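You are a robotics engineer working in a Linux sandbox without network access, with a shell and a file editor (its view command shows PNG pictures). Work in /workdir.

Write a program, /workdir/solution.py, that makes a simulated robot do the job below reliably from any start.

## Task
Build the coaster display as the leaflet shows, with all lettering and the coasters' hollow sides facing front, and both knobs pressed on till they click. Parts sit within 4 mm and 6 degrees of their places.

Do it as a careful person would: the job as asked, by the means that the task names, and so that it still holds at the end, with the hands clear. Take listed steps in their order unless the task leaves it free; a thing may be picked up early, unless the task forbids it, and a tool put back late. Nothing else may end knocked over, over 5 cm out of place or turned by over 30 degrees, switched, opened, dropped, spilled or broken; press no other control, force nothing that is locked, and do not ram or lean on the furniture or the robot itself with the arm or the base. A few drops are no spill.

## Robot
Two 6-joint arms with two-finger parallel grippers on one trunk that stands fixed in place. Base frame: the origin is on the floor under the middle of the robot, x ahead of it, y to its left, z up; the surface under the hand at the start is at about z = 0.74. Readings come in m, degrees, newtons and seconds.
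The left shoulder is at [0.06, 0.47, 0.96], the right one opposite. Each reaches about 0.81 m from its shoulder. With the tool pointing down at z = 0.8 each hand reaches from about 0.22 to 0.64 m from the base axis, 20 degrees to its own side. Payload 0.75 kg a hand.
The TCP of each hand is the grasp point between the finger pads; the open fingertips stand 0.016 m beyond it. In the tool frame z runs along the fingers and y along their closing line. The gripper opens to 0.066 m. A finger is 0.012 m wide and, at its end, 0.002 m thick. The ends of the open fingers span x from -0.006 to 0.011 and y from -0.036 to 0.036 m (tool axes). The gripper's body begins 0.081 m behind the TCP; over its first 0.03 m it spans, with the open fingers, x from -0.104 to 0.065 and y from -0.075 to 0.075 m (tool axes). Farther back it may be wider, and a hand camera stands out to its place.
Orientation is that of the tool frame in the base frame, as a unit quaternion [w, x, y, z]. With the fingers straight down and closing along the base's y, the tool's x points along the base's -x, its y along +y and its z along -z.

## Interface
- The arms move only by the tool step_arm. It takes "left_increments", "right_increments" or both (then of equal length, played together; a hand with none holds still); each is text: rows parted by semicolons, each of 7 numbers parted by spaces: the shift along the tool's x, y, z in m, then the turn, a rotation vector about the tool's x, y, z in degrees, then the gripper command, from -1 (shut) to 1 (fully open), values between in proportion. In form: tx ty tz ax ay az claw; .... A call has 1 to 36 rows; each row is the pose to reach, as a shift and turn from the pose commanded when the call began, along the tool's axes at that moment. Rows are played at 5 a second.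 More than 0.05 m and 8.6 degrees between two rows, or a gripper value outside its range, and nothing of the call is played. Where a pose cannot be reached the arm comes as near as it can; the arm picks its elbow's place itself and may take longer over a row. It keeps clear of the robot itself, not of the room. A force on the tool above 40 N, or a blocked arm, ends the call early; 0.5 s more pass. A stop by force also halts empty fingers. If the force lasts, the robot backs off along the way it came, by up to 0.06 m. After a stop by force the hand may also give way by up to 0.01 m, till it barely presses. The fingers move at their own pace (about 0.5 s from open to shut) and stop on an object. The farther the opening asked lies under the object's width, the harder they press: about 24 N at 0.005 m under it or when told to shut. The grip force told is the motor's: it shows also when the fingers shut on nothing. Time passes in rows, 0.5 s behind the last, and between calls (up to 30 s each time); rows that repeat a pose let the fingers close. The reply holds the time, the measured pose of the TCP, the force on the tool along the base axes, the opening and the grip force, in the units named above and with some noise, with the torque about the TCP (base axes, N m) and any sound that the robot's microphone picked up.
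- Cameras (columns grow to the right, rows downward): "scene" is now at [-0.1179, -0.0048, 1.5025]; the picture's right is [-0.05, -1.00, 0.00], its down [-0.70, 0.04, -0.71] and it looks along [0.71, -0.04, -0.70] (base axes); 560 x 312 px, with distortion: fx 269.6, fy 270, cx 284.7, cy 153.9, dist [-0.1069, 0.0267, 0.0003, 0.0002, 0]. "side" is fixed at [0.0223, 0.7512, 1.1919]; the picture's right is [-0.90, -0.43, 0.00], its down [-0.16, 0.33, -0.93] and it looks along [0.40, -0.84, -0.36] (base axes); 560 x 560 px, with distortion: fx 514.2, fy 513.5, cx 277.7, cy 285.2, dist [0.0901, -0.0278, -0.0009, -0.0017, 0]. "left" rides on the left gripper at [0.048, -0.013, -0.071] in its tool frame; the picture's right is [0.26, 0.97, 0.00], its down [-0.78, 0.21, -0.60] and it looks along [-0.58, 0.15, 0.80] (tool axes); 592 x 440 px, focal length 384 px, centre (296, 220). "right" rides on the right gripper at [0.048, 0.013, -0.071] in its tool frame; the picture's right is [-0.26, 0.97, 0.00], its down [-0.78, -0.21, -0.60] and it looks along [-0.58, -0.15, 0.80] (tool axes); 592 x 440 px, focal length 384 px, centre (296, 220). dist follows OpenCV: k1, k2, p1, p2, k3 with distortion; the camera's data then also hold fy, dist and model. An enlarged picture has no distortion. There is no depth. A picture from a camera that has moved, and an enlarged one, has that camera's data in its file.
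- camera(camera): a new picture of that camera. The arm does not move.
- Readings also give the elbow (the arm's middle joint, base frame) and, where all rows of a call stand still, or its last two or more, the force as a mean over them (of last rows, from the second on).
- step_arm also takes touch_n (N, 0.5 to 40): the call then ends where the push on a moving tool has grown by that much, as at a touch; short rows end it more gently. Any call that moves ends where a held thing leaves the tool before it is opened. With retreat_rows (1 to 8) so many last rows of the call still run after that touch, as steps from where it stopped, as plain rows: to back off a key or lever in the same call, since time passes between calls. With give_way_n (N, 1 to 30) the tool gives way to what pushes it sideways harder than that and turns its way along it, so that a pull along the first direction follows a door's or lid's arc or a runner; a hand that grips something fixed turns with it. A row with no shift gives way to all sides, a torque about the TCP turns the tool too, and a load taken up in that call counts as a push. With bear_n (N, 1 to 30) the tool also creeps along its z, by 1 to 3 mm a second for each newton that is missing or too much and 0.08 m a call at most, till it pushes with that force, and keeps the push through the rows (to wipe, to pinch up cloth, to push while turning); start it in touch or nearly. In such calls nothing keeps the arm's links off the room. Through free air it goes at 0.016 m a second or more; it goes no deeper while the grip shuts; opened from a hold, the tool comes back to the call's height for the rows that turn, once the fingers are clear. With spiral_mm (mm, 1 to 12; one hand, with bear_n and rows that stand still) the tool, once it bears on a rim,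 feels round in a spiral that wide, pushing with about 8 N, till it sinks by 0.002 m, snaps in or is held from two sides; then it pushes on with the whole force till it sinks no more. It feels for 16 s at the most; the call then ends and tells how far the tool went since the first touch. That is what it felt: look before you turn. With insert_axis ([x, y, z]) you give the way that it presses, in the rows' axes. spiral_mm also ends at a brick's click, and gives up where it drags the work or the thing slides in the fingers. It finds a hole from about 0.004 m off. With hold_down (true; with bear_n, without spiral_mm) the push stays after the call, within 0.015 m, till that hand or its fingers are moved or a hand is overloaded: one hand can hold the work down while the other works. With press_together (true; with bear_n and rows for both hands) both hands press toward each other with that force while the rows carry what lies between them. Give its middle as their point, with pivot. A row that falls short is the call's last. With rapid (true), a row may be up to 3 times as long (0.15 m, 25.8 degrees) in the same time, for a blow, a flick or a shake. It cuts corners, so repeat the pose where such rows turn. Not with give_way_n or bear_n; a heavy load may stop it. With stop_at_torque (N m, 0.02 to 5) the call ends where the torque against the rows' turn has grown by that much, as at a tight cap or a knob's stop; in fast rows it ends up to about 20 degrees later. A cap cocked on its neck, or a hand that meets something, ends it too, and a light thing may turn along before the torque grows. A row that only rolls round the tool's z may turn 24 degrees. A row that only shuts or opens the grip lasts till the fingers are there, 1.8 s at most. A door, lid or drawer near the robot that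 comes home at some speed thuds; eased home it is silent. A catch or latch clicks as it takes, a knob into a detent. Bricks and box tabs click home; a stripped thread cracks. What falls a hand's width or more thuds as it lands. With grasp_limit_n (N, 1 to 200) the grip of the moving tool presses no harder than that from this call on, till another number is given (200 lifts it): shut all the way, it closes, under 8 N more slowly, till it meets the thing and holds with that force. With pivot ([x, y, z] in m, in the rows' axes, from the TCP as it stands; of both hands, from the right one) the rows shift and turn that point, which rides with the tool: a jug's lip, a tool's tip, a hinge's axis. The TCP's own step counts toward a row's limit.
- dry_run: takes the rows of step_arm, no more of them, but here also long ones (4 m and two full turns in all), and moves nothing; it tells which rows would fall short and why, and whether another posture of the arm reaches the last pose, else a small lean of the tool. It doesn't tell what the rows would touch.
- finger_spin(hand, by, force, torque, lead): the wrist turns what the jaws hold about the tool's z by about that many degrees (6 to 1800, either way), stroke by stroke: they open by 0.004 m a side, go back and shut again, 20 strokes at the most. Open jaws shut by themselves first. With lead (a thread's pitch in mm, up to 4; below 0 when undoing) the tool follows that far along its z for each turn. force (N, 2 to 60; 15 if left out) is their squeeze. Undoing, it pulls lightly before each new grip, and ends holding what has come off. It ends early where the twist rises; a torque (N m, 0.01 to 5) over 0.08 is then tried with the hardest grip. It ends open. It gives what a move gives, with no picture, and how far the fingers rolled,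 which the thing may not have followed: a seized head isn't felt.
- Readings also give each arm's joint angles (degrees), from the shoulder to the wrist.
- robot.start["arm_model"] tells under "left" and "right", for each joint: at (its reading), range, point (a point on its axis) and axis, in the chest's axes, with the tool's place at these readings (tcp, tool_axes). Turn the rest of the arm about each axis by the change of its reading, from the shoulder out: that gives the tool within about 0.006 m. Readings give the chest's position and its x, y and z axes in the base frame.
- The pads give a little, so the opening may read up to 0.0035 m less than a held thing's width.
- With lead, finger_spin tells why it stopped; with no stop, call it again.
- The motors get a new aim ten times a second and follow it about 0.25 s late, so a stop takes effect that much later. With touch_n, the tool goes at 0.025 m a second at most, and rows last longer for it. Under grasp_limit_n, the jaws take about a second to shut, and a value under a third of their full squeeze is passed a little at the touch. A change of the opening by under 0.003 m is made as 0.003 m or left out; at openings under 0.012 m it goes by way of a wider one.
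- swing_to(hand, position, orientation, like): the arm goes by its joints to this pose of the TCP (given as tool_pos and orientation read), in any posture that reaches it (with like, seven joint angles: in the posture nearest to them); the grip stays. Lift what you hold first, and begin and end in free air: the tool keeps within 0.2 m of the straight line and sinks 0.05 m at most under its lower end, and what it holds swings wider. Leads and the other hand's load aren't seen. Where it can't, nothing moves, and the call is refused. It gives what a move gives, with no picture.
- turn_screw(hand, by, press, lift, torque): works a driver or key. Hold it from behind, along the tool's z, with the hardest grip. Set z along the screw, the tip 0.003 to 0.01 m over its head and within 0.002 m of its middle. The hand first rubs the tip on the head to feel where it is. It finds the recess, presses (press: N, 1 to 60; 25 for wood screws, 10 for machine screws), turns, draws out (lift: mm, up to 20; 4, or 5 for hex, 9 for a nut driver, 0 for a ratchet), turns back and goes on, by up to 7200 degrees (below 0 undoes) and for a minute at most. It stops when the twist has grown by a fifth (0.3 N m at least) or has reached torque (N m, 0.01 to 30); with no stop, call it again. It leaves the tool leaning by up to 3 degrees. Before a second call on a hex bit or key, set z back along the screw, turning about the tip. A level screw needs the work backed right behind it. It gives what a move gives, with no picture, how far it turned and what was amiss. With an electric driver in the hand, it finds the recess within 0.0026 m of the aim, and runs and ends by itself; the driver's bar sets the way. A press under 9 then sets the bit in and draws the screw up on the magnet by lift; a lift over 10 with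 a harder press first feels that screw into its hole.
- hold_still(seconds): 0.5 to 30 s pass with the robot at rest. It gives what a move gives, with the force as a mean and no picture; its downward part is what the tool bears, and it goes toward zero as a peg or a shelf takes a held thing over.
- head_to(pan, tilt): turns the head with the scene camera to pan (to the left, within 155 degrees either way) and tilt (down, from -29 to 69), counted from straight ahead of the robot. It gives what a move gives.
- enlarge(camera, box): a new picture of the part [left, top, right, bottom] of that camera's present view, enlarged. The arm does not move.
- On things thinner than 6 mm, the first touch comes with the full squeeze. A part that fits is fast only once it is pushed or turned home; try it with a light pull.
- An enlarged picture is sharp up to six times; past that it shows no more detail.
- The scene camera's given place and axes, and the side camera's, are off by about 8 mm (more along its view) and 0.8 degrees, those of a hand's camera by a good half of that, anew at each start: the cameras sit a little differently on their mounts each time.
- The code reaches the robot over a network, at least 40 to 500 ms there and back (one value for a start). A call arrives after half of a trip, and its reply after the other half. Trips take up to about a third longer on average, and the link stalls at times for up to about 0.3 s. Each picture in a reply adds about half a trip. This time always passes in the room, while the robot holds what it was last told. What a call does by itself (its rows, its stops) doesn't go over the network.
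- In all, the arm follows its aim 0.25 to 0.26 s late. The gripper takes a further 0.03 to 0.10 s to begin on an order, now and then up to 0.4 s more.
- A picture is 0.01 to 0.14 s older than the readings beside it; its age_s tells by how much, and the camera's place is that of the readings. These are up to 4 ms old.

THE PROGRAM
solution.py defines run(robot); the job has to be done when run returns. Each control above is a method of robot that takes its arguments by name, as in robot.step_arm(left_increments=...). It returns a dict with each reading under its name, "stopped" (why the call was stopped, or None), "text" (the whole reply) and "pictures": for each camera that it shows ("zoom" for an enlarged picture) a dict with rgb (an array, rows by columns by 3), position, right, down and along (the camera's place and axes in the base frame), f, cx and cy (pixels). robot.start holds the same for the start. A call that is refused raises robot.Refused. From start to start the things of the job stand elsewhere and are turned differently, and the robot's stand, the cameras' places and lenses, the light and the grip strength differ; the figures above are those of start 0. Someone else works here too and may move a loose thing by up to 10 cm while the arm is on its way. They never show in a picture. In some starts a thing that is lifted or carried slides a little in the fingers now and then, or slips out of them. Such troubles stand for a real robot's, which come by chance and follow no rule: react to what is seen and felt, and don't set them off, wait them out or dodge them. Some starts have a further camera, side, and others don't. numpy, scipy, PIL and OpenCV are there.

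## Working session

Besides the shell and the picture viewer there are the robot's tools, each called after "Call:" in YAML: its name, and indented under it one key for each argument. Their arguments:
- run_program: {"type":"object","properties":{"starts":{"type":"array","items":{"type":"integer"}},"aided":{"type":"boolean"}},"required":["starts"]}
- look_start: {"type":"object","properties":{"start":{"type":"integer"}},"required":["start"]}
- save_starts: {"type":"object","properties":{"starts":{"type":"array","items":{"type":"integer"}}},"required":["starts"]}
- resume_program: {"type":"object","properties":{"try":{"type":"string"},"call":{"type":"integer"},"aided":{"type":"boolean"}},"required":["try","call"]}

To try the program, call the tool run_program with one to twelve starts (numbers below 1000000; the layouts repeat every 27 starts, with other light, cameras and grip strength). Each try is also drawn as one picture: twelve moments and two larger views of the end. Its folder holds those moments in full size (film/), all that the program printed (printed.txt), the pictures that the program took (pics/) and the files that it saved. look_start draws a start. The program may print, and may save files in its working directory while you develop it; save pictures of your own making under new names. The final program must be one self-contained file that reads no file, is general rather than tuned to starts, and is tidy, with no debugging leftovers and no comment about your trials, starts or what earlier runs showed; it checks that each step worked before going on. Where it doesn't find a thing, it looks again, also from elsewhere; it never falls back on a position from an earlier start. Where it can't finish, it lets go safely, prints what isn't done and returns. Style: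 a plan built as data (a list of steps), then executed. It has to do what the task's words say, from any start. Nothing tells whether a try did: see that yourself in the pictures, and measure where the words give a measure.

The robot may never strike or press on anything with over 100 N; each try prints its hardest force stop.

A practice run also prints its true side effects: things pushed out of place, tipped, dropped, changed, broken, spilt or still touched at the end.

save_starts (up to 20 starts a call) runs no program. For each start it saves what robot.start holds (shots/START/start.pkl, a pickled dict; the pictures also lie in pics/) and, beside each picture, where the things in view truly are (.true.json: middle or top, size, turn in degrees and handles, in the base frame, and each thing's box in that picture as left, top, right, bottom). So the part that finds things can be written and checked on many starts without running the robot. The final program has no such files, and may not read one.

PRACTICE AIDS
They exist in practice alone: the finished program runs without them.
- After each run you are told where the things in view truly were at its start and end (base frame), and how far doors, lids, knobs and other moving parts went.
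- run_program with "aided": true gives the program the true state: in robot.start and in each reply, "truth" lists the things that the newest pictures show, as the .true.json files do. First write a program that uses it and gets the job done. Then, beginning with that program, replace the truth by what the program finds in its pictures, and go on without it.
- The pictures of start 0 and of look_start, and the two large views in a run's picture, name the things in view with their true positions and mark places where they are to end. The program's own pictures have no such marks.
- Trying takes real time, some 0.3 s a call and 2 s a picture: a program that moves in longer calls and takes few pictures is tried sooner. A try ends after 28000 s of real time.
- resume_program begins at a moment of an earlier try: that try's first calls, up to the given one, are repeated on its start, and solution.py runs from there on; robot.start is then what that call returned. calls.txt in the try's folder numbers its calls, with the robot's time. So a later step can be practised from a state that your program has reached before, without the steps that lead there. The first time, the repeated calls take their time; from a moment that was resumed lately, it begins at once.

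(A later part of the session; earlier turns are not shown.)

Call:
run_program:
  starts: [3024,3025,3026,3027,3028,3029,3030,3031,3032,3033,3034,3035]

```text
start 3024: the program ran to its end; ended at 1581 s after 1017 calls; force stops 0; side effects: none; picture: runs/061_start3024/film.png
truly, at the start (base frame, m): terrazzo display plinth middle [0.497, -0.014, 0.777], turned -91.0 degrees; slotted oak riser middle [0.377, -0.093, 0.771], turned 85.0 degrees; purple display coaster middle [0.379, -0.332, 0.8], turned -91.0 degrees; blue display coaster middle [0.542, -0.318, 0.8], turned -91.0 degrees; green display coaster middle [0.271, -0.33, 0.8], turned -91.0 degrees; yellow display coaster middle [0.434, -0.317, 0.8], turned -91.0 degrees; orange display coaster middle [0.326, -0.315, 0.8], turned -91.0 degrees; red display coaster middle [0.487, -0.334, 0.8], turned -91.0 degrees; sign post middle [0.532, 0.326, 0.852], turned -91.0 degrees; sign post middle [0.531, 0.256, 0.852], turned -91.0 degrees; header sign middle [0.292, -0.01, 0.769], turned -91.0 degrees; black price tile middle [0.352, 0.294, 0.774], turned -91.0 degrees; white price tile middle [0.292, 0.295, 0.774], turned -91.0 degrees; post knob middle [0.428, 0.332, 0.762], turned -123.0 degrees; post knob middle [0.441, 0.257, 0.762], turned -91.0 degrees; coaster display work board middle [0.412, -0.012, 0.753], turned -91.0 degrees
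truly, at the end (base frame, m): terrazzo display plinth middle [0.362, -0.003, 0.777], turned -89.0 degrees; slotted oak riser middle [0.399, -0.002, 0.813], turned 91.0 degrees; purple display coaster middle [0.398, 0.107, 0.868], turned -90.0 degrees; blue display coaster middle [0.399, -0.005, 0.868], turned -89.0 degrees; green display coaster middle [0.4, -0.106, 0.868], turned -89.0 degrees; yellow display coaster middle [0.349, 0.101, 0.823], turned -90.0 degrees; orange display coaster middle [0.35, 0.0, 0.823], turned -90.0 degrees; red display coaster middle [0.351, -0.109, 0.823], turned -90.0 degrees; sign post middle [0.397, 0.178, 0.871], turned 171.0 degrees; sign post middle [0.4, -0.182, 0.871], turned -162.0 degrees; header sign middle [0.399, -0.003, 0.943], turned -89.0 degrees; black price tile middle [0.313, 0.049, 0.8], turned -89.0 degrees; white price tile middle [0.314, -0.056, 0.8], turned -90.0 degrees; post knob middle [0.397, 0.178, 0.977], turned 105.0 degrees; post knob middle [0.4, -0.182, 0.977], turned 89.0 degrees
Trouble: a move ended early: stopped in row 36 (left hand): the held thing left the tool; the commanded pose is now the measured one.
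The display is built.

start 3025: the program ran to its end; ended at 1315 s after 912 calls; force stops 0; side effects: none; picture: runs/061_start3025/film.png
truly, at the start (base frame, m): terrazzo display plinth middle [0.557, -0.004, 0.777], turned -90.0 degrees; slotted oak riser middle [0.432, -0.005, 0.771], turned -90.0 degrees; purple display coaster middle [0.446, -0.325, 0.8], turned -90.0 degrees; blue display coaster middle [0.608, -0.308, 0.8], turned -90.0 degrees; green display coaster middle [0.338, -0.325, 0.8], turned -90.0 degrees; yellow display coaster middle [0.5, -0.309, 0.8], turned -90.0 degrees; orange display coaster middle [0.392, -0.309, 0.8], turned -90.0 degrees; red display coaster middle [0.554, -0.324, 0.8], turned -90.0 degrees; sign post middle [0.585, 0.336, 0.852], turned -90.0 degrees; sign post middle [0.586, 0.266, 0.852], turned -90.0 degrees; header sign middle [0.352, -0.005, 0.769], turned -90.0 degrees; black price tile middle [0.406, 0.3, 0.774], turned -90.0 degrees; white price tile middle [0.346, 0.3, 0.774], turned -90.0 degrees; post knob middle [0.478, 0.375, 0.762], turned -154.0 degrees; post knob middle [0.496, 0.245, 0.762], turned 140.0 degrees; coaster display work board middle [0.472, -0.005, 0.753], turned -90.0 degrees
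truly, at the end (base frame, m): terrazzo display plinth middle [0.379, -0.002, 0.777], turned -87.0 degrees; slotted oak riser middle [0.416, 0.0, 0.813], turned -87.0 degrees; purple display coaster middle [0.411, 0.103, 0.868], turned -87.0 degrees; blue display coaster middle [0.417, -0.003, 0.868], turned -87.0 degrees; green display coaster middle [0.421, -0.104, 0.868], turned -87.0 degrees; yellow display coaster middle [0.362, 0.102, 0.823], turned -88.0 degrees; orange display coaster middle [0.367, -0.003, 0.823], turned -88.0 degrees; red display coaster middle [0.372, -0.111, 0.823], turned -88.0 degrees; sign post middle [0.408, 0.18, 0.871], turned -87.0 degrees; sign post middle [0.424, -0.18, 0.871], turned -159.0 degrees; header sign middle [0.417, 0.0, 0.943], turned -87.0 degrees; black price tile middle [0.329, 0.049, 0.8], turned -87.0 degrees; white price tile middle [0.334, -0.057, 0.8], turned -87.0 degrees; post knob middle [0.408, 0.18, 0.977], turned 104.0 degrees; post knob middle [0.424, -0.18, 0.977], turned -66.0 degrees
The display is built.

start 3026: the program ran to its end; ended at 1343 s after 898 calls; force stops 0; side effects: none; picture: runs/061_start3026/film.png
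truly, at the start (base frame, m): terrazzo display plinth middle [0.501, 0.001, 0.777], turned -89.0 degrees; slotted oak riser middle [0.376, -0.001, 0.771], turned -89.0 degrees; purple display coaster middle [0.394, -0.321, 0.8], turned -89.0 degrees; blue display coaster middle [0.556, -0.302, 0.8], turned -89.0 degrees; green display coaster middle [0.286, -0.323, 0.8], turned -89.0 degrees; yellow display coaster middle [0.448, -0.304, 0.8], turned -89.0 degrees; orange display coaster middle [0.34, -0.306, 0.8], turned -89.0 degrees; red display coaster middle [0.502, -0.319, 0.8], turned -89.0 degrees; sign post middle [0.525, 0.341, 0.852], turned -89.0 degrees; sign post middle [0.526, 0.271, 0.852], turned -89.0 degrees; header sign middle [0.296, -0.002, 0.769], turned -89.0 degrees; black price tile middle [0.346, 0.303, 0.774], turned -89.0 degrees; white price tile middle [0.286, 0.302, 0.774], turned -89.0 degrees; post knob middle [0.435, 0.34, 0.762], turned -89.0 degrees; post knob middle [0.418, 0.241, 0.762], turned -166.0 degrees; coaster display work board middle [0.416, -0.001, 0.753], turned -89.0 degrees
truly, at the end (base frame, m): terrazzo display plinth middle [0.365, -0.005, 0.777], turned -88.0 degrees; slotted oak riser middle [0.402, -0.003, 0.813], turned -88.0 degrees; purple display coaster middle [0.399, 0.101, 0.868], turned -88.0 degrees; blue display coaster middle [0.402, -0.004, 0.868], turned -88.0 degrees; green display coaster middle [0.405, -0.107, 0.868], turned -89.0 degrees; yellow display coaster middle [0.351, 0.098, 0.823], turned -88.0 degrees; orange display coaster middle [0.353, -0.002, 0.823], turned -89.0 degrees; red display coaster middle [0.356, -0.109, 0.823], turned -88.0 degrees; sign post middle [0.397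, 0.176, 0.871], turned 169.0 degrees; sign post middle [0.407, -0.184, 0.871], turned -162.0 degrees; header sign middle [0.403, -0.004, 0.943], turned -88.0 degrees; black price tile middle [0.316, 0.046, 0.806], turned -88.0 degrees; white price tile middle [0.319, -0.06, 0.8], turned -89.0 degrees; post knob middle [0.397, 0.176, 0.977], turned 171.0 degrees; post knob middle [0.407, -0.184, 0.977], turned 3.0 degrees
The display is built.

start 3027: the program ran to its end; ended at 1397 s after 964 calls; force stops 0; side effects: none; picture: runs/061_start3027/film.png
truly, at the start (base frame, m): terrazzo display plinth middle [0.546, 0.003, 0.777], turned -89.0 degrees; slotted oak riser middle [0.421, 0.001, 0.771], turned -89.0 degrees; purple display coaster middle [0.44, -0.319, 0.8], turned -89.0 degrees; blue display coaster middle [0.601, -0.3, 0.8], turned -89.0 degrees; green display coaster middle [0.332, -0.321, 0.8], turned -89.0 degrees; yellow display coaster middle [0.493, -0.302, 0.8], turned -89.0 degrees; orange display coaster middle [0.385, -0.304, 0.8], turned -89.0 degrees; red display coaster middle [0.548, -0.317, 0.8], turned -89.0 degrees; sign post middle [0.57, 0.344, 0.852], turned -89.0 degrees; sign post middle [0.571, 0.274, 0.852], turned -89.0 degrees; header sign middle [0.341, -0.001, 0.769], turned -89.0 degrees; black price tile middle [0.39, 0.305, 0.774], turned -89.0 degrees; white price tile middle [0.33, 0.304, 0.774], turned -89.0 degrees; post knob middle [0.481, 0.317, 0.762], turned 106.0 degrees; post knob middle [0.481, 0.272, 0.762], turned -89.0 degrees; coaster display work board middle [0.461, 0.002, 0.753], turned -89.0 degrees
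truly, at the end (base frame, m): terrazzo display plinth middle [0.369, -0.001, 0.777], turned -88.0 degrees; slotted oak riser middle [0.406, 0.0, 0.813], turned -88.0 degrees; purple display coaster middle [0.404, 0.109, 0.868], turned -88.0 degrees; blue display coaster middle [0.407, -0.001, 0.868], turned -88.0 degrees; green display coaster middle [0.41, -0.107, 0.868], turned -89.0 degrees; yellow display coaster middle [0.354, 0.102, 0.823], turned -88.0 degrees; orange display coaster middle [0.357, 0.0, 0.823], turned -88.0 degrees; red display coaster middle [0.361, -0.104, 0.823], turned -88.0 degrees; sign post middle [0.401, 0.181, 0.871], turned -159.0 degrees; sign post middle [0.411, -0.179, 0.871], turned -173.0 degrees; header sign middle [0.406, 0.001, 0.943], turned -88.0 degrees; black price tile middle [0.32, 0.051, 0.8], turned -88.0 degrees; white price tile middle [0.323, -0.055, 0.8], turned -88.0 degrees; post knob middle [0.401, 0.181, 0.977], turned -9.0 degrees; post knob middle [0.411, -0.179, 0.977], turned 46.0 degrees
The display is built.

start 3028: the program ran to its end; ended at 1335 s after 954 calls; force stops 0; side effects: none; picture: runs/061_start3028/film.png
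truly, at the start (base frame, m): terrazzo display plinth middle [0.587, -0.003, 0.777], turned -88.0 degrees; slotted oak riser middle [0.462, -0.007, 0.771], turned -88.0 degrees; purple display coaster middle [0.484, -0.326, 0.8], turned -88.0 degrees; blue display coaster middle [0.646, -0.306, 0.8], turned -88.0 degrees; green display coaster middle [0.376, -0.329, 0.8], turned -88.0 degrees; yellow display coaster middle [0.538, -0.309, 0.8], turned -88.0 degrees; orange display coaster middle [0.43, -0.312, 0.8], turned -88.0 degrees; red display coaster middle [0.592, -0.323, 0.8], turned -88.0 degrees; sign post middle [0.608, 0.338, 0.852], turned -88.0 degrees; sign post middle [0.61, 0.268, 0.852], turned -88.0 degrees; header sign middle [0.382, -0.009, 0.769], turned -88.0 degrees; black price tile middle [0.429, 0.298, 0.774], turned -88.0 degrees; white price tile middle [0.369, 0.296, 0.774], turned -88.0 degrees; post knob middle [0.518, 0.335, 0.762], turned -88.0 degrees; post knob middle [0.521, 0.243, 0.762], turned 167.0 degrees; coaster display work board middle [0.502, -0.005, 0.753], turned -88.0 degrees
truly, at the end (base frame, m): terrazzo display plinth middle [0.41, 0.002, 0.777], turned -89.0 degrees; slotted oak riser middle [0.447, 0.003, 0.813], turned -89.0 degrees; purple display coaster middle [0.446, 0.111, 0.868], turned -89.0 degrees; blue display coaster middle [0.448, 0.005, 0.868], turned -89.0 degrees; green display coaster middle [0.45, -0.101, 0.868], turned -89.0 degrees; yellow display coaster middle [0.396, 0.109, 0.823], turned -88.0 degrees; orange display coaster middle [0.399, -0.001, 0.823], turned -89.0 degrees; red display coaster middle [0.402, -0.107, 0.823], turned -89.0 degrees; sign post middle [0.443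, 0.183, 0.871], turned 177.0 degrees; sign post middle [0.452, -0.177, 0.871], turned -162.0 degrees; header sign middle [0.448, 0.003, 0.943], turned -89.0 degrees; black price tile middle [0.361, 0.053, 0.8], turned -89.0 degrees; white price tile middle [0.364, -0.053, 0.8], turned -89.0 degrees; post knob middle [0.443, 0.183, 0.977], turned -97.0 degrees; post knob middle [0.452, -0.177, 0.977], turned -26.0 degrees
Trouble: a move ended early: stopped in row 20 (left hand): the held thing left the tool; the commanded pose is now the measured one.
The display is built.

start 3029: the program ran to its end; ended at 2077 s after 1080 calls; force stops 0; side effects: none; picture: runs/061_start3029/film.png
truly, at the start (base frame, m): terrazzo display plinth middle [0.492, -0.001, 0.777], turned -90.0 degrees; slotted oak riser middle [0.367, -0.001, 0.771], turned -90.0 degrees; purple display coaster middle [0.381, -0.321, 0.8], turned -90.0 degrees; blue display coaster middle [0.543, -0.305, 0.8], turned -90.0 degrees; green display coaster middle [0.273, -0.322, 0.8], turned -90.0 degrees; yellow display coaster middle [0.435, -0.305, 0.8], turned -90.0 degrees; orange display coaster middle [0.327, -0.306, 0.8], turned -90.0 degrees; red display coaster middle [0.489, -0.321, 0.8], turned -90.0 degrees; sign post middle [0.521, 0.339, 0.852], turned -90.0 degrees; sign post middle [0.521, 0.269, 0.852], turned -90.0 degrees; header sign middle [0.277, 0.026, 0.769], turned 103.0 degrees; black price tile middle [0.341, 0.304, 0.774], turned -90.0 degrees; white price tile middle [0.281, 0.303, 0.774], turned -90.0 degrees; post knob middle [0.438, 0.358, 0.762], turned -23.0 degrees; post knob middle [0.431, 0.269, 0.762], turned -90.0 degrees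; coaster display work board middle [0.407, -0.001, 0.753], turned -90.0 degrees
truly, at the end (base frame, m): terrazzo display plinth middle [0.37, -0.002, 0.777], turned -90.0 degrees; slotted oak riser middle [0.407, -0.002, 0.813], turned -90.0 degrees; purple display coaster middle [0.407, 0.101, 0.868], turned -90.0 degrees; blue display coaster middle [0.407, -0.004, 0.868], turned -90.0 degrees; green display coaster middle [0.407, -0.105, 0.868], turned -90.0 degrees; yellow display coaster middle [0.359, 0.102, 0.823], turned -90.0 degrees; orange display coaster middle [0.358, 0.001, 0.823], turned -90.0 degrees; red display coaster middle [0.358, -0.106, 0.823], turned -90.0 degrees; sign post middle [0.408, 0.179, 0.871], turned 175.0 degrees; sign post middle [0.406, -0.182, 0.871], turned 169.0 degrees; header sign middle [0.408, -0.002, 0.943], turned -90.0 degrees; black price tile middle [0.322, 0.052, 0.8], turned -90.0 degrees; white price tile middle [0.322, -0.054, 0.8], turned -90.0 degrees; post knob middle [0.408, 0.179, 0.977], turned -124.0 degrees; post knob middle [0.406, -0.182, 0.977], turned 2.0 degrees
Trouble: a move ended early: stopped in row 6 (right hand): the held thing left the tool; the commanded pose is now the measured one.
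The display is built.

start 3030: the program ran to its end; ended at 1654 s after 978 calls; force stops 0; side effects: none; picture: runs/061_start3030/film.png
truly, at the start (base frame, m): terrazzo display plinth middle [0.538, 0.086, 0.777], turned -91.0 degrees; slotted oak riser middle [0.414, 0.088, 0.771], turned -91.0 degrees; purple display coaster middle [0.42, -0.232, 0.8], turned -91.0 degrees; blue display coaster middle [0.582, -0.219, 0.8], turned -91.0 degrees; green display coaster middle [0.312, -0.23, 0.8], turned -91.0 degrees; yellow display coaster middle [0.474, -0.217, 0.8], turned -91.0 degrees; orange display coaster middle [0.366, -0.215, 0.8], turned -91.0 degrees; red display coaster middle [0.528, -0.234, 0.8], turned -91.0 degrees; sign post middle [0.575, 0.425, 0.852], turned -91.0 degrees; sign post middle [0.574, 0.355, 0.852], turned -91.0 degrees; header sign middle [0.347, 0.134, 0.769], turned 92.0 degrees; black price tile middle [0.395, 0.393, 0.774], turned -91.0 degrees; white price tile middle [0.335, 0.395, 0.774], turned -91.0 degrees; post knob middle [0.485, 0.427, 0.762], turned -91.0 degrees; post knob middle [0.498, 0.317, 0.762], turned 67.0 degrees; coaster display work board middle [0.454, 0.087, 0.753], turned -91.0 degrees
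truly, at the end (base frame, m): terrazzo display plinth middle [0.375, 0.057, 0.777], turned -93.0 degrees; slotted oak riser middle [0.412, 0.055, 0.813], turned 87.0 degrees; purple display coaster middle [0.417, 0.159, 0.868], turned -93.0 degrees; blue display coaster middle [0.412, 0.053, 0.868], turned -93.0 degrees; green display coaster middle [0.408, -0.048, 0.868], turned -93.0 degrees; yellow display coaster middle [0.368, 0.166, 0.823], turned -92.0 degrees; orange display coaster middle [0.363, 0.06, 0.823], turned -93.0 degrees; red display coaster middle [0.359, -0.046, 0.823], turned -93.0 degrees; sign post middle [0.42, 0.235, 0.871], turned -173.0 degrees; sign post middle [0.404, -0.125, 0.871], turned -160.0 degrees; header sign middle [0.412, 0.055, 0.943], turned -92.0 degrees; black price tile middle [0.329, 0.112, 0.8], turned -93.0 degrees; white price tile middle [0.325, 0.006, 0.8], turned -93.0 degrees; post knob middle [0.42, 0.235, 0.977], turned 135.0 degrees; post knob middle [0.404, -0.125, 0.977], turned 91.0 degrees
Trouble: a move ended early: stopped in row 9 (left hand): the held thing left the tool; the commanded pose is now the measured one.
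The display is built.

start 3031: the program ran to its end; ended at 1466 s after 924 calls; force stops 0; side effects: none; picture: runs/061_start3031/film.png
truly, at the start (base frame, m): terrazzo display plinth middle [0.503, -0.013, 0.777], turned -89.0 degrees; slotted oak riser middle [0.378, -0.014, 0.771], turned -89.0 degrees; purple display coaster middle [0.394, -0.334, 0.8], turned -89.0 degrees; blue display coaster middle [0.556, -0.316, 0.8], turned -89.0 degrees; green display coaster middle [0.286, -0.335, 0.8], turned -89.0 degrees; yellow display coaster middle [0.448, -0.317, 0.8], turned -89.0 degrees; orange display coaster middle [0.34, -0.318, 0.8], turned -89.0 degrees; red display coaster middle [0.502, -0.333, 0.8], turned -89.0 degrees; sign post middle [0.529, 0.327, 0.852], turned -89.0 degrees; sign post middle [0.53, 0.257, 0.852], turned -89.0 degrees; header sign middle [0.298, -0.015, 0.769], turned -89.0 degrees; black price tile middle [0.35, 0.291, 0.774], turned -89.0 degrees; white price tile middle [0.29, 0.29, 0.774], turned -89.0 degrees; post knob middle [0.4, 0.43, 0.753], turned -165.0 degrees; post knob middle [0.44, 0.257, 0.762], turned -89.0 degrees; coaster display work board middle [0.418, -0.014, 0.753], turned -89.0 degrees
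truly, at the end (base frame, m): terrazzo display plinth middle [0.362, -0.01, 0.777], turned -88.0 degrees; slotted oak riser middle [0.399, -0.008, 0.813], turned -88.0 degrees; purple display coaster middle [0.394, 0.1, 0.868], turned -88.0 degrees; blue display coaster middle [0.399, -0.011, 0.868], turned -88.0 degrees; green display coaster middle [0.403, -0.115, 0.868], turned -88.0 degrees; yellow display coaster middle [0.346, 0.093, 0.823], turned -88.0 degrees; orange display coaster middle [0.349, -0.009, 0.823], turned -88.0 degrees; red display coaster middle [0.354, -0.114, 0.823], turned -88.0 degrees; sign post middle [0.391, 0.172, 0.871], turned -98.0 degrees; sign post middle [0.406, -0.188, 0.871], turned 171.0 degrees; header sign middle [0.399, -0.009, 0.943], turned -88.0 degrees; black price tile middle [0.312, 0.041, 0.8], turned -87.0 degrees; white price tile middle [0.316, -0.065, 0.8], turned -88.0 degrees; post knob middle [0.391, 0.172, 0.977], turned -98.0 degrees; post knob middle [0.406, -0.188, 0.977], turned 37.0 degrees
The display is built.

start 3032: the program ran to its end; ended at 1424 s after 979 calls; force stops 0; side effects: none; picture: runs/061_start3032/film.png
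truly, at the start (base frame, m): terrazzo display plinth middle [0.553, -0.011, 0.777], turned -91.0 degrees; slotted oak riser middle [0.393, 0.047, 0.771], turned -91.0 degrees; purple display coaster middle [0.433, -0.328, 0.8], turned -91.0 degrees; blue display coaster middle [0.595, -0.316, 0.8], turned -91.0 degrees; green display coaster middle [0.325, -0.326, 0.8], turned -91.0 degrees; yellow display coaster middle [0.487, -0.314, 0.8], turned -91.0 degrees; orange display coaster middle [0.379, -0.311, 0.8], turned -91.0 degrees; red display coaster middle [0.541, -0.331, 0.8], turned -91.0 degrees; sign post middle [0.591, 0.328, 0.852], turned -91.0 degrees; sign post middle [0.59, 0.258, 0.852], turned -91.0 degrees; header sign middle [0.348, -0.006, 0.769], turned -91.0 degrees; black price tile middle [0.411, 0.298, 0.774], turned -91.0 degrees; white price tile middle [0.351, 0.299, 0.774], turned -91.0 degrees; post knob middle [0.522, 0.375, 0.762], turned 97.0 degrees; post knob middle [0.516, 0.258, 0.762], turned -80.0 degrees; coaster display work board middle [0.468, -0.009, 0.753], turned -91.0 degrees
truly, at the end (base frame, m): terrazzo display plinth middle [0.376, 0.004, 0.777], turned -88.0 degrees; slotted oak riser middle [0.413, 0.004, 0.813], turned -89.0 degrees; purple display coaster middle [0.41, 0.11, 0.868], turned -89.0 degrees; blue display coaster middle [0.413, 0.007, 0.868], turned -89.0 degrees; green display coaster middle [0.416, -0.101, 0.868], turned -89.0 degrees; yellow display coaster middle [0.361, 0.107, 0.823], turned -89.0 degrees; orange display coaster middle [0.363, 0.006, 0.823], turned -88.0 degrees; red display coaster middle [0.367, -0.1, 0.823], turned -89.0 degrees; sign post middle [0.408, 0.185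, 0.871], turned -110.0 degrees; sign post middle [0.417, -0.175, 0.871], turned 147.0 degrees; header sign middle [0.413, 0.005, 0.943], turned -88.0 degrees; black price tile middle [0.327, 0.056, 0.8], turned -88.0 degrees; white price tile middle [0.33, -0.051, 0.8], turned -88.0 degrees; post knob middle [0.408, 0.185, 0.977], turned -108.0 degrees; post knob middle [0.417, -0.175, 0.977], turned 133.0 degrees
Trouble: the post 2 slipped out of the fingers.
The display is built.

start 3033: the program ran to its end; ended at 1486 s after 941 calls; force stops 0; side effects: none; picture: runs/061_start3033/film.png
truly, at the start (base frame, m): terrazzo display plinth middle [0.496, -0.055, 0.777], turned -91.0 degrees; slotted oak riser middle [0.366, -0.035, 0.771], turned 82.0 degrees; purple display coaster middle [0.379, -0.373, 0.8], turned -91.0 degrees; blue display coaster middle [0.541, -0.359, 0.8], turned -91.0 degrees; green display coaster middle [0.271, -0.371, 0.8], turned -91.0 degrees; yellow display coaster middle [0.433, -0.358, 0.8], turned -91.0 degrees; orange display coaster middle [0.325, -0.356, 0.8], turned -91.0 degrees; red display coaster middle [0.487, -0.374, 0.8], turned -91.0 degrees; sign post middle [0.532, 0.285, 0.852], turned -91.0 degrees; sign post middle [0.531, 0.215, 0.852], turned -91.0 degrees; header sign middle [0.291, -0.051, 0.769], turned -91.0 degrees; black price tile middle [0.352, 0.253, 0.774], turned -91.0 degrees; white price tile middle [0.292, 0.254, 0.774], turned -91.0 degrees; post knob middle [0.442, 0.286, 0.762], turned -91.0 degrees; post knob middle [0.441, 0.216, 0.762], turned -91.0 degrees; coaster display work board middle [0.411, -0.053, 0.753], turned -91.0 degrees
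truly, at the end (base frame, m): terrazzo display plinth middle [0.366, -0.029, 0.777], turned -83.0 degrees; slotted oak riser middle [0.403, -0.024, 0.813], turned -83.0 degrees; purple display coaster middle [0.39, 0.082, 0.868], turned -83.0 degrees; blue display coaster middle [0.403, -0.027, 0.868], turned -83.0 degrees; green display coaster middle [0.415, -0.127, 0.868], turned -83.0 degrees; yellow display coaster middle [0.341, 0.078, 0.823], turned -83.0 degrees; orange display coaster middle [0.354, -0.032, 0.823], turned -83.0 degrees; red display coaster middle [0.367, -0.134, 0.823], turned -83.0 degrees; sign post middle [0.38, 0.154, 0.871], turned -135.0 degrees; sign post middle [0.425, -0.203, 0.871], turned -101.0 degrees; header sign middle [0.402, -0.025, 0.943], turned -83.0 degrees; black price tile middle [0.312, 0.017, 0.8], turned -83.0 degrees; white price tile middle [0.325, -0.088, 0.8], turned -83.0 degrees; post knob middle [0.38, 0.154, 0.977], turned -13.0 degrees; post knob middle [0.425, -0.203, 0.977], turned -88.0 degrees
The display is built.

start 3034: the program ran to its end; ended at 1412 s after 952 calls; force stops 0; side effects: none; picture: runs/061_start3034/film.png
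truly, at the start (base frame, m): terrazzo display plinth middle [0.577, -0.033, 0.777], turned -90.0 degrees; slotted oak riser middle [0.452, -0.033, 0.771], turned -90.0 degrees; purple display coaster middle [0.464, -0.353, 0.8], turned -90.0 degrees; blue display coaster middle [0.626, -0.338, 0.8], turned -90.0 degrees; green display coaster middle [0.356, -0.353, 0.8], turned -90.0 degrees; yellow display coaster middle [0.518, -0.337, 0.8], turned -90.0 degrees; orange display coaster middle [0.41, -0.337, 0.8], turned -90.0 degrees; red display coaster middle [0.572, -0.353, 0.8], turned -90.0 degrees; sign post middle [0.608, 0.306, 0.852], turned -90.0 degrees; sign post middle [0.608, 0.236, 0.852], turned -90.0 degrees; header sign middle [0.369, -0.009, 0.769], turned -81.0 degrees; black price tile middle [0.428, 0.272, 0.774], turned -90.0 degrees; white price tile middle [0.368, 0.272, 0.774], turned -90.0 degrees; post knob middle [0.531, 0.351, 0.762], turned 21.0 degrees; post knob middle [0.515, 0.249, 0.762], turned 14.0 degrees; coaster display work board middle [0.492, -0.033, 0.753], turned -90.0 degrees
truly, at the end (base frame, m): terrazzo display plinth middle [0.402, -0.01, 0.777], turned -88.0 degrees; slotted oak riser middle [0.439, -0.009, 0.813], turned -88.0 degrees; purple display coaster middle [0.435, 0.1, 0.868], turned -88.0 degrees; blue display coaster middle [0.439, -0.009, 0.868], turned -88.0 degrees; green display coaster middle [0.442, -0.112, 0.868], turned -88.0 degrees; yellow display coaster middle [0.387, 0.093, 0.823], turned -89.0 degrees; orange display coaster middle [0.39, -0.013, 0.823], turned -88.0 degrees; red display coaster middle [0.393, -0.114, 0.823], turned -89.0 degrees; sign post middle [0.433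, 0.171, 0.871], turned -170.0 degrees; sign post middle [0.444, -0.189, 0.871], turned 120.0 degrees; header sign middle [0.439, -0.009, 0.943], turned -88.0 degrees; black price tile middle [0.353, 0.041, 0.8], turned -88.0 degrees; white price tile middle [0.356, -0.065, 0.8], turned -89.0 degrees; post knob middle [0.433, 0.171, 0.977], turned -135.0 degrees; post knob middle [0.444, -0.189, 0.977], turned 137.0 degrees
The display is built.

start 3035: the program ran to its end; ended at 1575 s after 913 calls; force stops 0; side effects: none; picture: runs/061_start3035/film.png
truly, at the start (base frame, m): terrazzo display plinth middle [0.497, -0.044, 0.777], turned -90.0 degrees; slotted oak riser middle [0.335, -0.007, 0.771], turned -90.0 degrees; purple display coaster middle [0.388, -0.365, 0.8], turned -90.0 degrees; blue display coaster middle [0.55, -0.348, 0.8], turned -90.0 degrees; green display coaster middle [0.28, -0.366, 0.8], turned -90.0 degrees; yellow display coaster middle [0.442, -0.349, 0.8], turned -90.0 degrees; orange display coaster middle [0.334, -0.35, 0.8], turned -90.0 degrees; red display coaster middle [0.496, -0.364, 0.8], turned -90.0 degrees; sign post middle [0.524, 0.296, 0.852], turned -90.0 degrees; sign post middle [0.525, 0.226, 0.852], turned -90.0 degrees; header sign middle [0.292, -0.046, 0.769], turned -90.0 degrees; black price tile middle [0.345, 0.259, 0.774], turned -90.0 degrees; white price tile middle [0.285, 0.259, 0.774], turned -90.0 degrees; post knob middle [0.459, 0.337, 0.762], turned 126.0 degrees; post knob middle [0.449, 0.223, 0.762], turned -90.0 degrees; coaster display work board middle [0.412, -0.045, 0.753], turned -90.0 degrees
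truly, at the end (base frame, m): terrazzo display plinth middle [0.361, -0.022, 0.777], turned -82.0 degrees; slotted oak riser middle [0.398, -0.017, 0.813], turned -82.0 degrees; purple display coaster middle [0.382, 0.091, 0.868], turned -82.0 degrees; blue display coaster middle [0.399, -0.019, 0.868], turned -81.0 degrees; green display coaster middle [0.414, -0.124, 0.868], turned -82.0 degrees; yellow display coaster middle [0.334, 0.083, 0.823], turned -82.0 degrees; orange display coaster middle [0.349, -0.022, 0.823], turned -82.0 degrees; red display coaster middle [0.365, -0.127, 0.823], turned -82.0 degrees; sign post middle [0.371, 0.161, 0.871], turned 148.0 degrees; sign post middle [0.424, -0.195, 0.871], turned -140.0 degrees; header sign middle [0.398, -0.017, 0.943], turned -82.0 degrees; black price tile middle [0.306, 0.023, 0.8], turned -82.0 degrees; white price tile middle [0.322, -0.082, 0.8], turned -82.0 degrees; post knob middle [0.371, 0.161, 0.977], turned 17.0 degrees; post knob middle [0.424, -0.195, 0.977], turned 128.0 degrees
The display is built.
```

```bash
cd /workdir && ls runs/061_start3026 runs/061_start3026/film; ls runs/061_start3026/pics | wc -l; ls runs/061_start3026/pics | grep png | sed -n '60,140p' | tr '\n' ' '; head -c 600 runs/061_start3026/calls.txt; cat dev/mont.py
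```

```text
runs/061_start3026:
calls.txt
film
film.png
pics
printed.txt
solution.py

runs/061_start3026/film:
00_0s.png
01_49s.png
02_100s.png
03_158s.png
04_219s.png
05_308s.png
06_479s.png
07_659s.png
08_862s.png
09_1012s.png
10_1183s.png
11_1343s.png
620
136_zoom.png 137_zoom.png 142_zoom.png 143_left.png 144_zoom.png 154_zoom.png 158_left.png 159_zoom.png 162_left.png 163_zoom.png 169_left.png 170_zoom.png 175_left.png 176_zoom.png 181_left.png 182_zoom.png 183_zoom.png 184_zoom.png 187_zoom.png 188_left.png 189_zoom.png 199_zoom.png 203_zoom.png 204_right.png 205_zoom.png 214_zoom.png 245_zoom.png 246_zoom.png 247_zoom.png 248_zoom.png 249_zoom.png 250_zoom.png 251_zoom.png 252_zoom.png 253_zoom.png 254_zoom.png 255_zoom.png 256_zoom.png 257_zoom.png 260_zoom.png 261_right.png 262_zoom.png 272_zoom.png 275_right.png 276_zoom.png 279_zoom.png 280_right.png 281_zoom.png 286_right.png 287_zoom.png 301_right.png 302_zoom.png 306_right.png 307_zoom.png 312_left.png 313_zoom.png 324_left.png 325_zoom.png 327_zoom.png 328_left.png 330_zoom.png 335_left.png 336_zoom.png 348_left.png 349_zoom.png 354_left.png 355_zoom.png 358_left.png 359_zoom.png 371_left.png 372_zoom.png 375_zoom.png 376_left.png 377_zoom.png 382_left.png 383_zoom.png 395_left.png 396_zoom.png 400_left.png 401_zoom.png 404_left.png 1 1.8 s swing_to
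2 3.6 s swing_to
3 5.0 s head_to
4 5.1 s camera
5 5.3 s enlarge
6 7.7 s enlarge
7 8.0 s enlarge
8 8.2 s enlarge
9 8.4 s enlarge
10 8.6 s enlarge
11 8.9 s enlarge
12 9.2 s enlarge
13 16.4 s step_arm
14 16.6 s camera
15 19.6 s step_arm
16 19.7 s camera
17 25.0 s step_arm
18 25.2 s camera
19 28.6 s step_arm
20 28.7 s camera
21 31.6 s step_arm
22 31.8 s camera
23 39.1 s step_arm
24 39.2 s camera
25 43.5 s step_arm
26 43.6 s camera
27 48.9 s step_arm
28 49.0 s camera
29 52.3 s step_arm
30 52.4 s camera
31 56.8 s step_arm
32 56.9 s camera
33 61.2 s step_arm
34 61.4 s camera
35 69.5 import sys,cv2,numpy as np
# usage: mont.py out cols scale files...
out,cols,sc=sys.argv[1],int(sys.argv[2]),float(sys.argv[3])
ims=[]
for f in sys.argv[4:]:
    i=cv2.imread(f)
    i=cv2.resize(i,None,fx=sc,fy=sc,interpolation=cv2.INTER_CUBIC if sc>1 else cv2.INTER_AREA)
    cv2.putText(i,f.split('/')[-1][:-4],(3,12),0,0.45,(0,255,255),1)
    ims.append(i)
H=max(i.shape[0] for i in ims);W=max(i.shape[1] for i in ims)
rows=(len(ims)+cols-1)//cols
M=np.zeros((rows*H,cols*W,3),np.uint8)
for k,i in enumerate(ims):
    M[k//cols*H:k//cols*H+i.shape[0],k%cols*W:k%cols*W+i.shape[1]]=i
cv2.imwrite(out,M)
```

```bash
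cd /workdir/runs/061_start3026/pics && ls | grep png | sed -n '140,190p' | tr '\n' ' '; ls | grep png | tail -3; python /workdir/dev/mont.py /workdir/dev/a.png 4 0.8 $(ls *.png | awk -F_ '$1+0>=424 && $1+0<=520' | grep zoom | head -16)
```

```text
404_left.png 405_zoom.png 417_left.png 418_zoom.png 420_zoom.png 421_left.png 422_zoom.png 428_left.png 429_zoom.png 440_left.png 441_zoom.png 445_left.png 446_zoom.png 449_left.png 450_zoom.png 461_left.png 463_zoom.png 465_zoom.png 466_left.png 467_zoom.png 473_left.png 474_zoom.png 486_left.png 487_zoom.png 491_left.png 492_zoom.png 496_right.png 497_zoom.png 508_right.png 509_zoom.png 512_zoom.png 513_right.png 514_zoom.png 518_right.png 519_zoom.png 531_right.png 532_zoom.png 536_right.png 537_zoom.png 540_right.png 541_zoom.png 553_right.png 554_zoom.png 556_zoom.png 557_right.png 558_zoom.png 562_right.png 563_zoom.png 575_right.png 576_zoom.png 580_right.png 950_zoom.png
953_zoom.png
954_zoom.png
```

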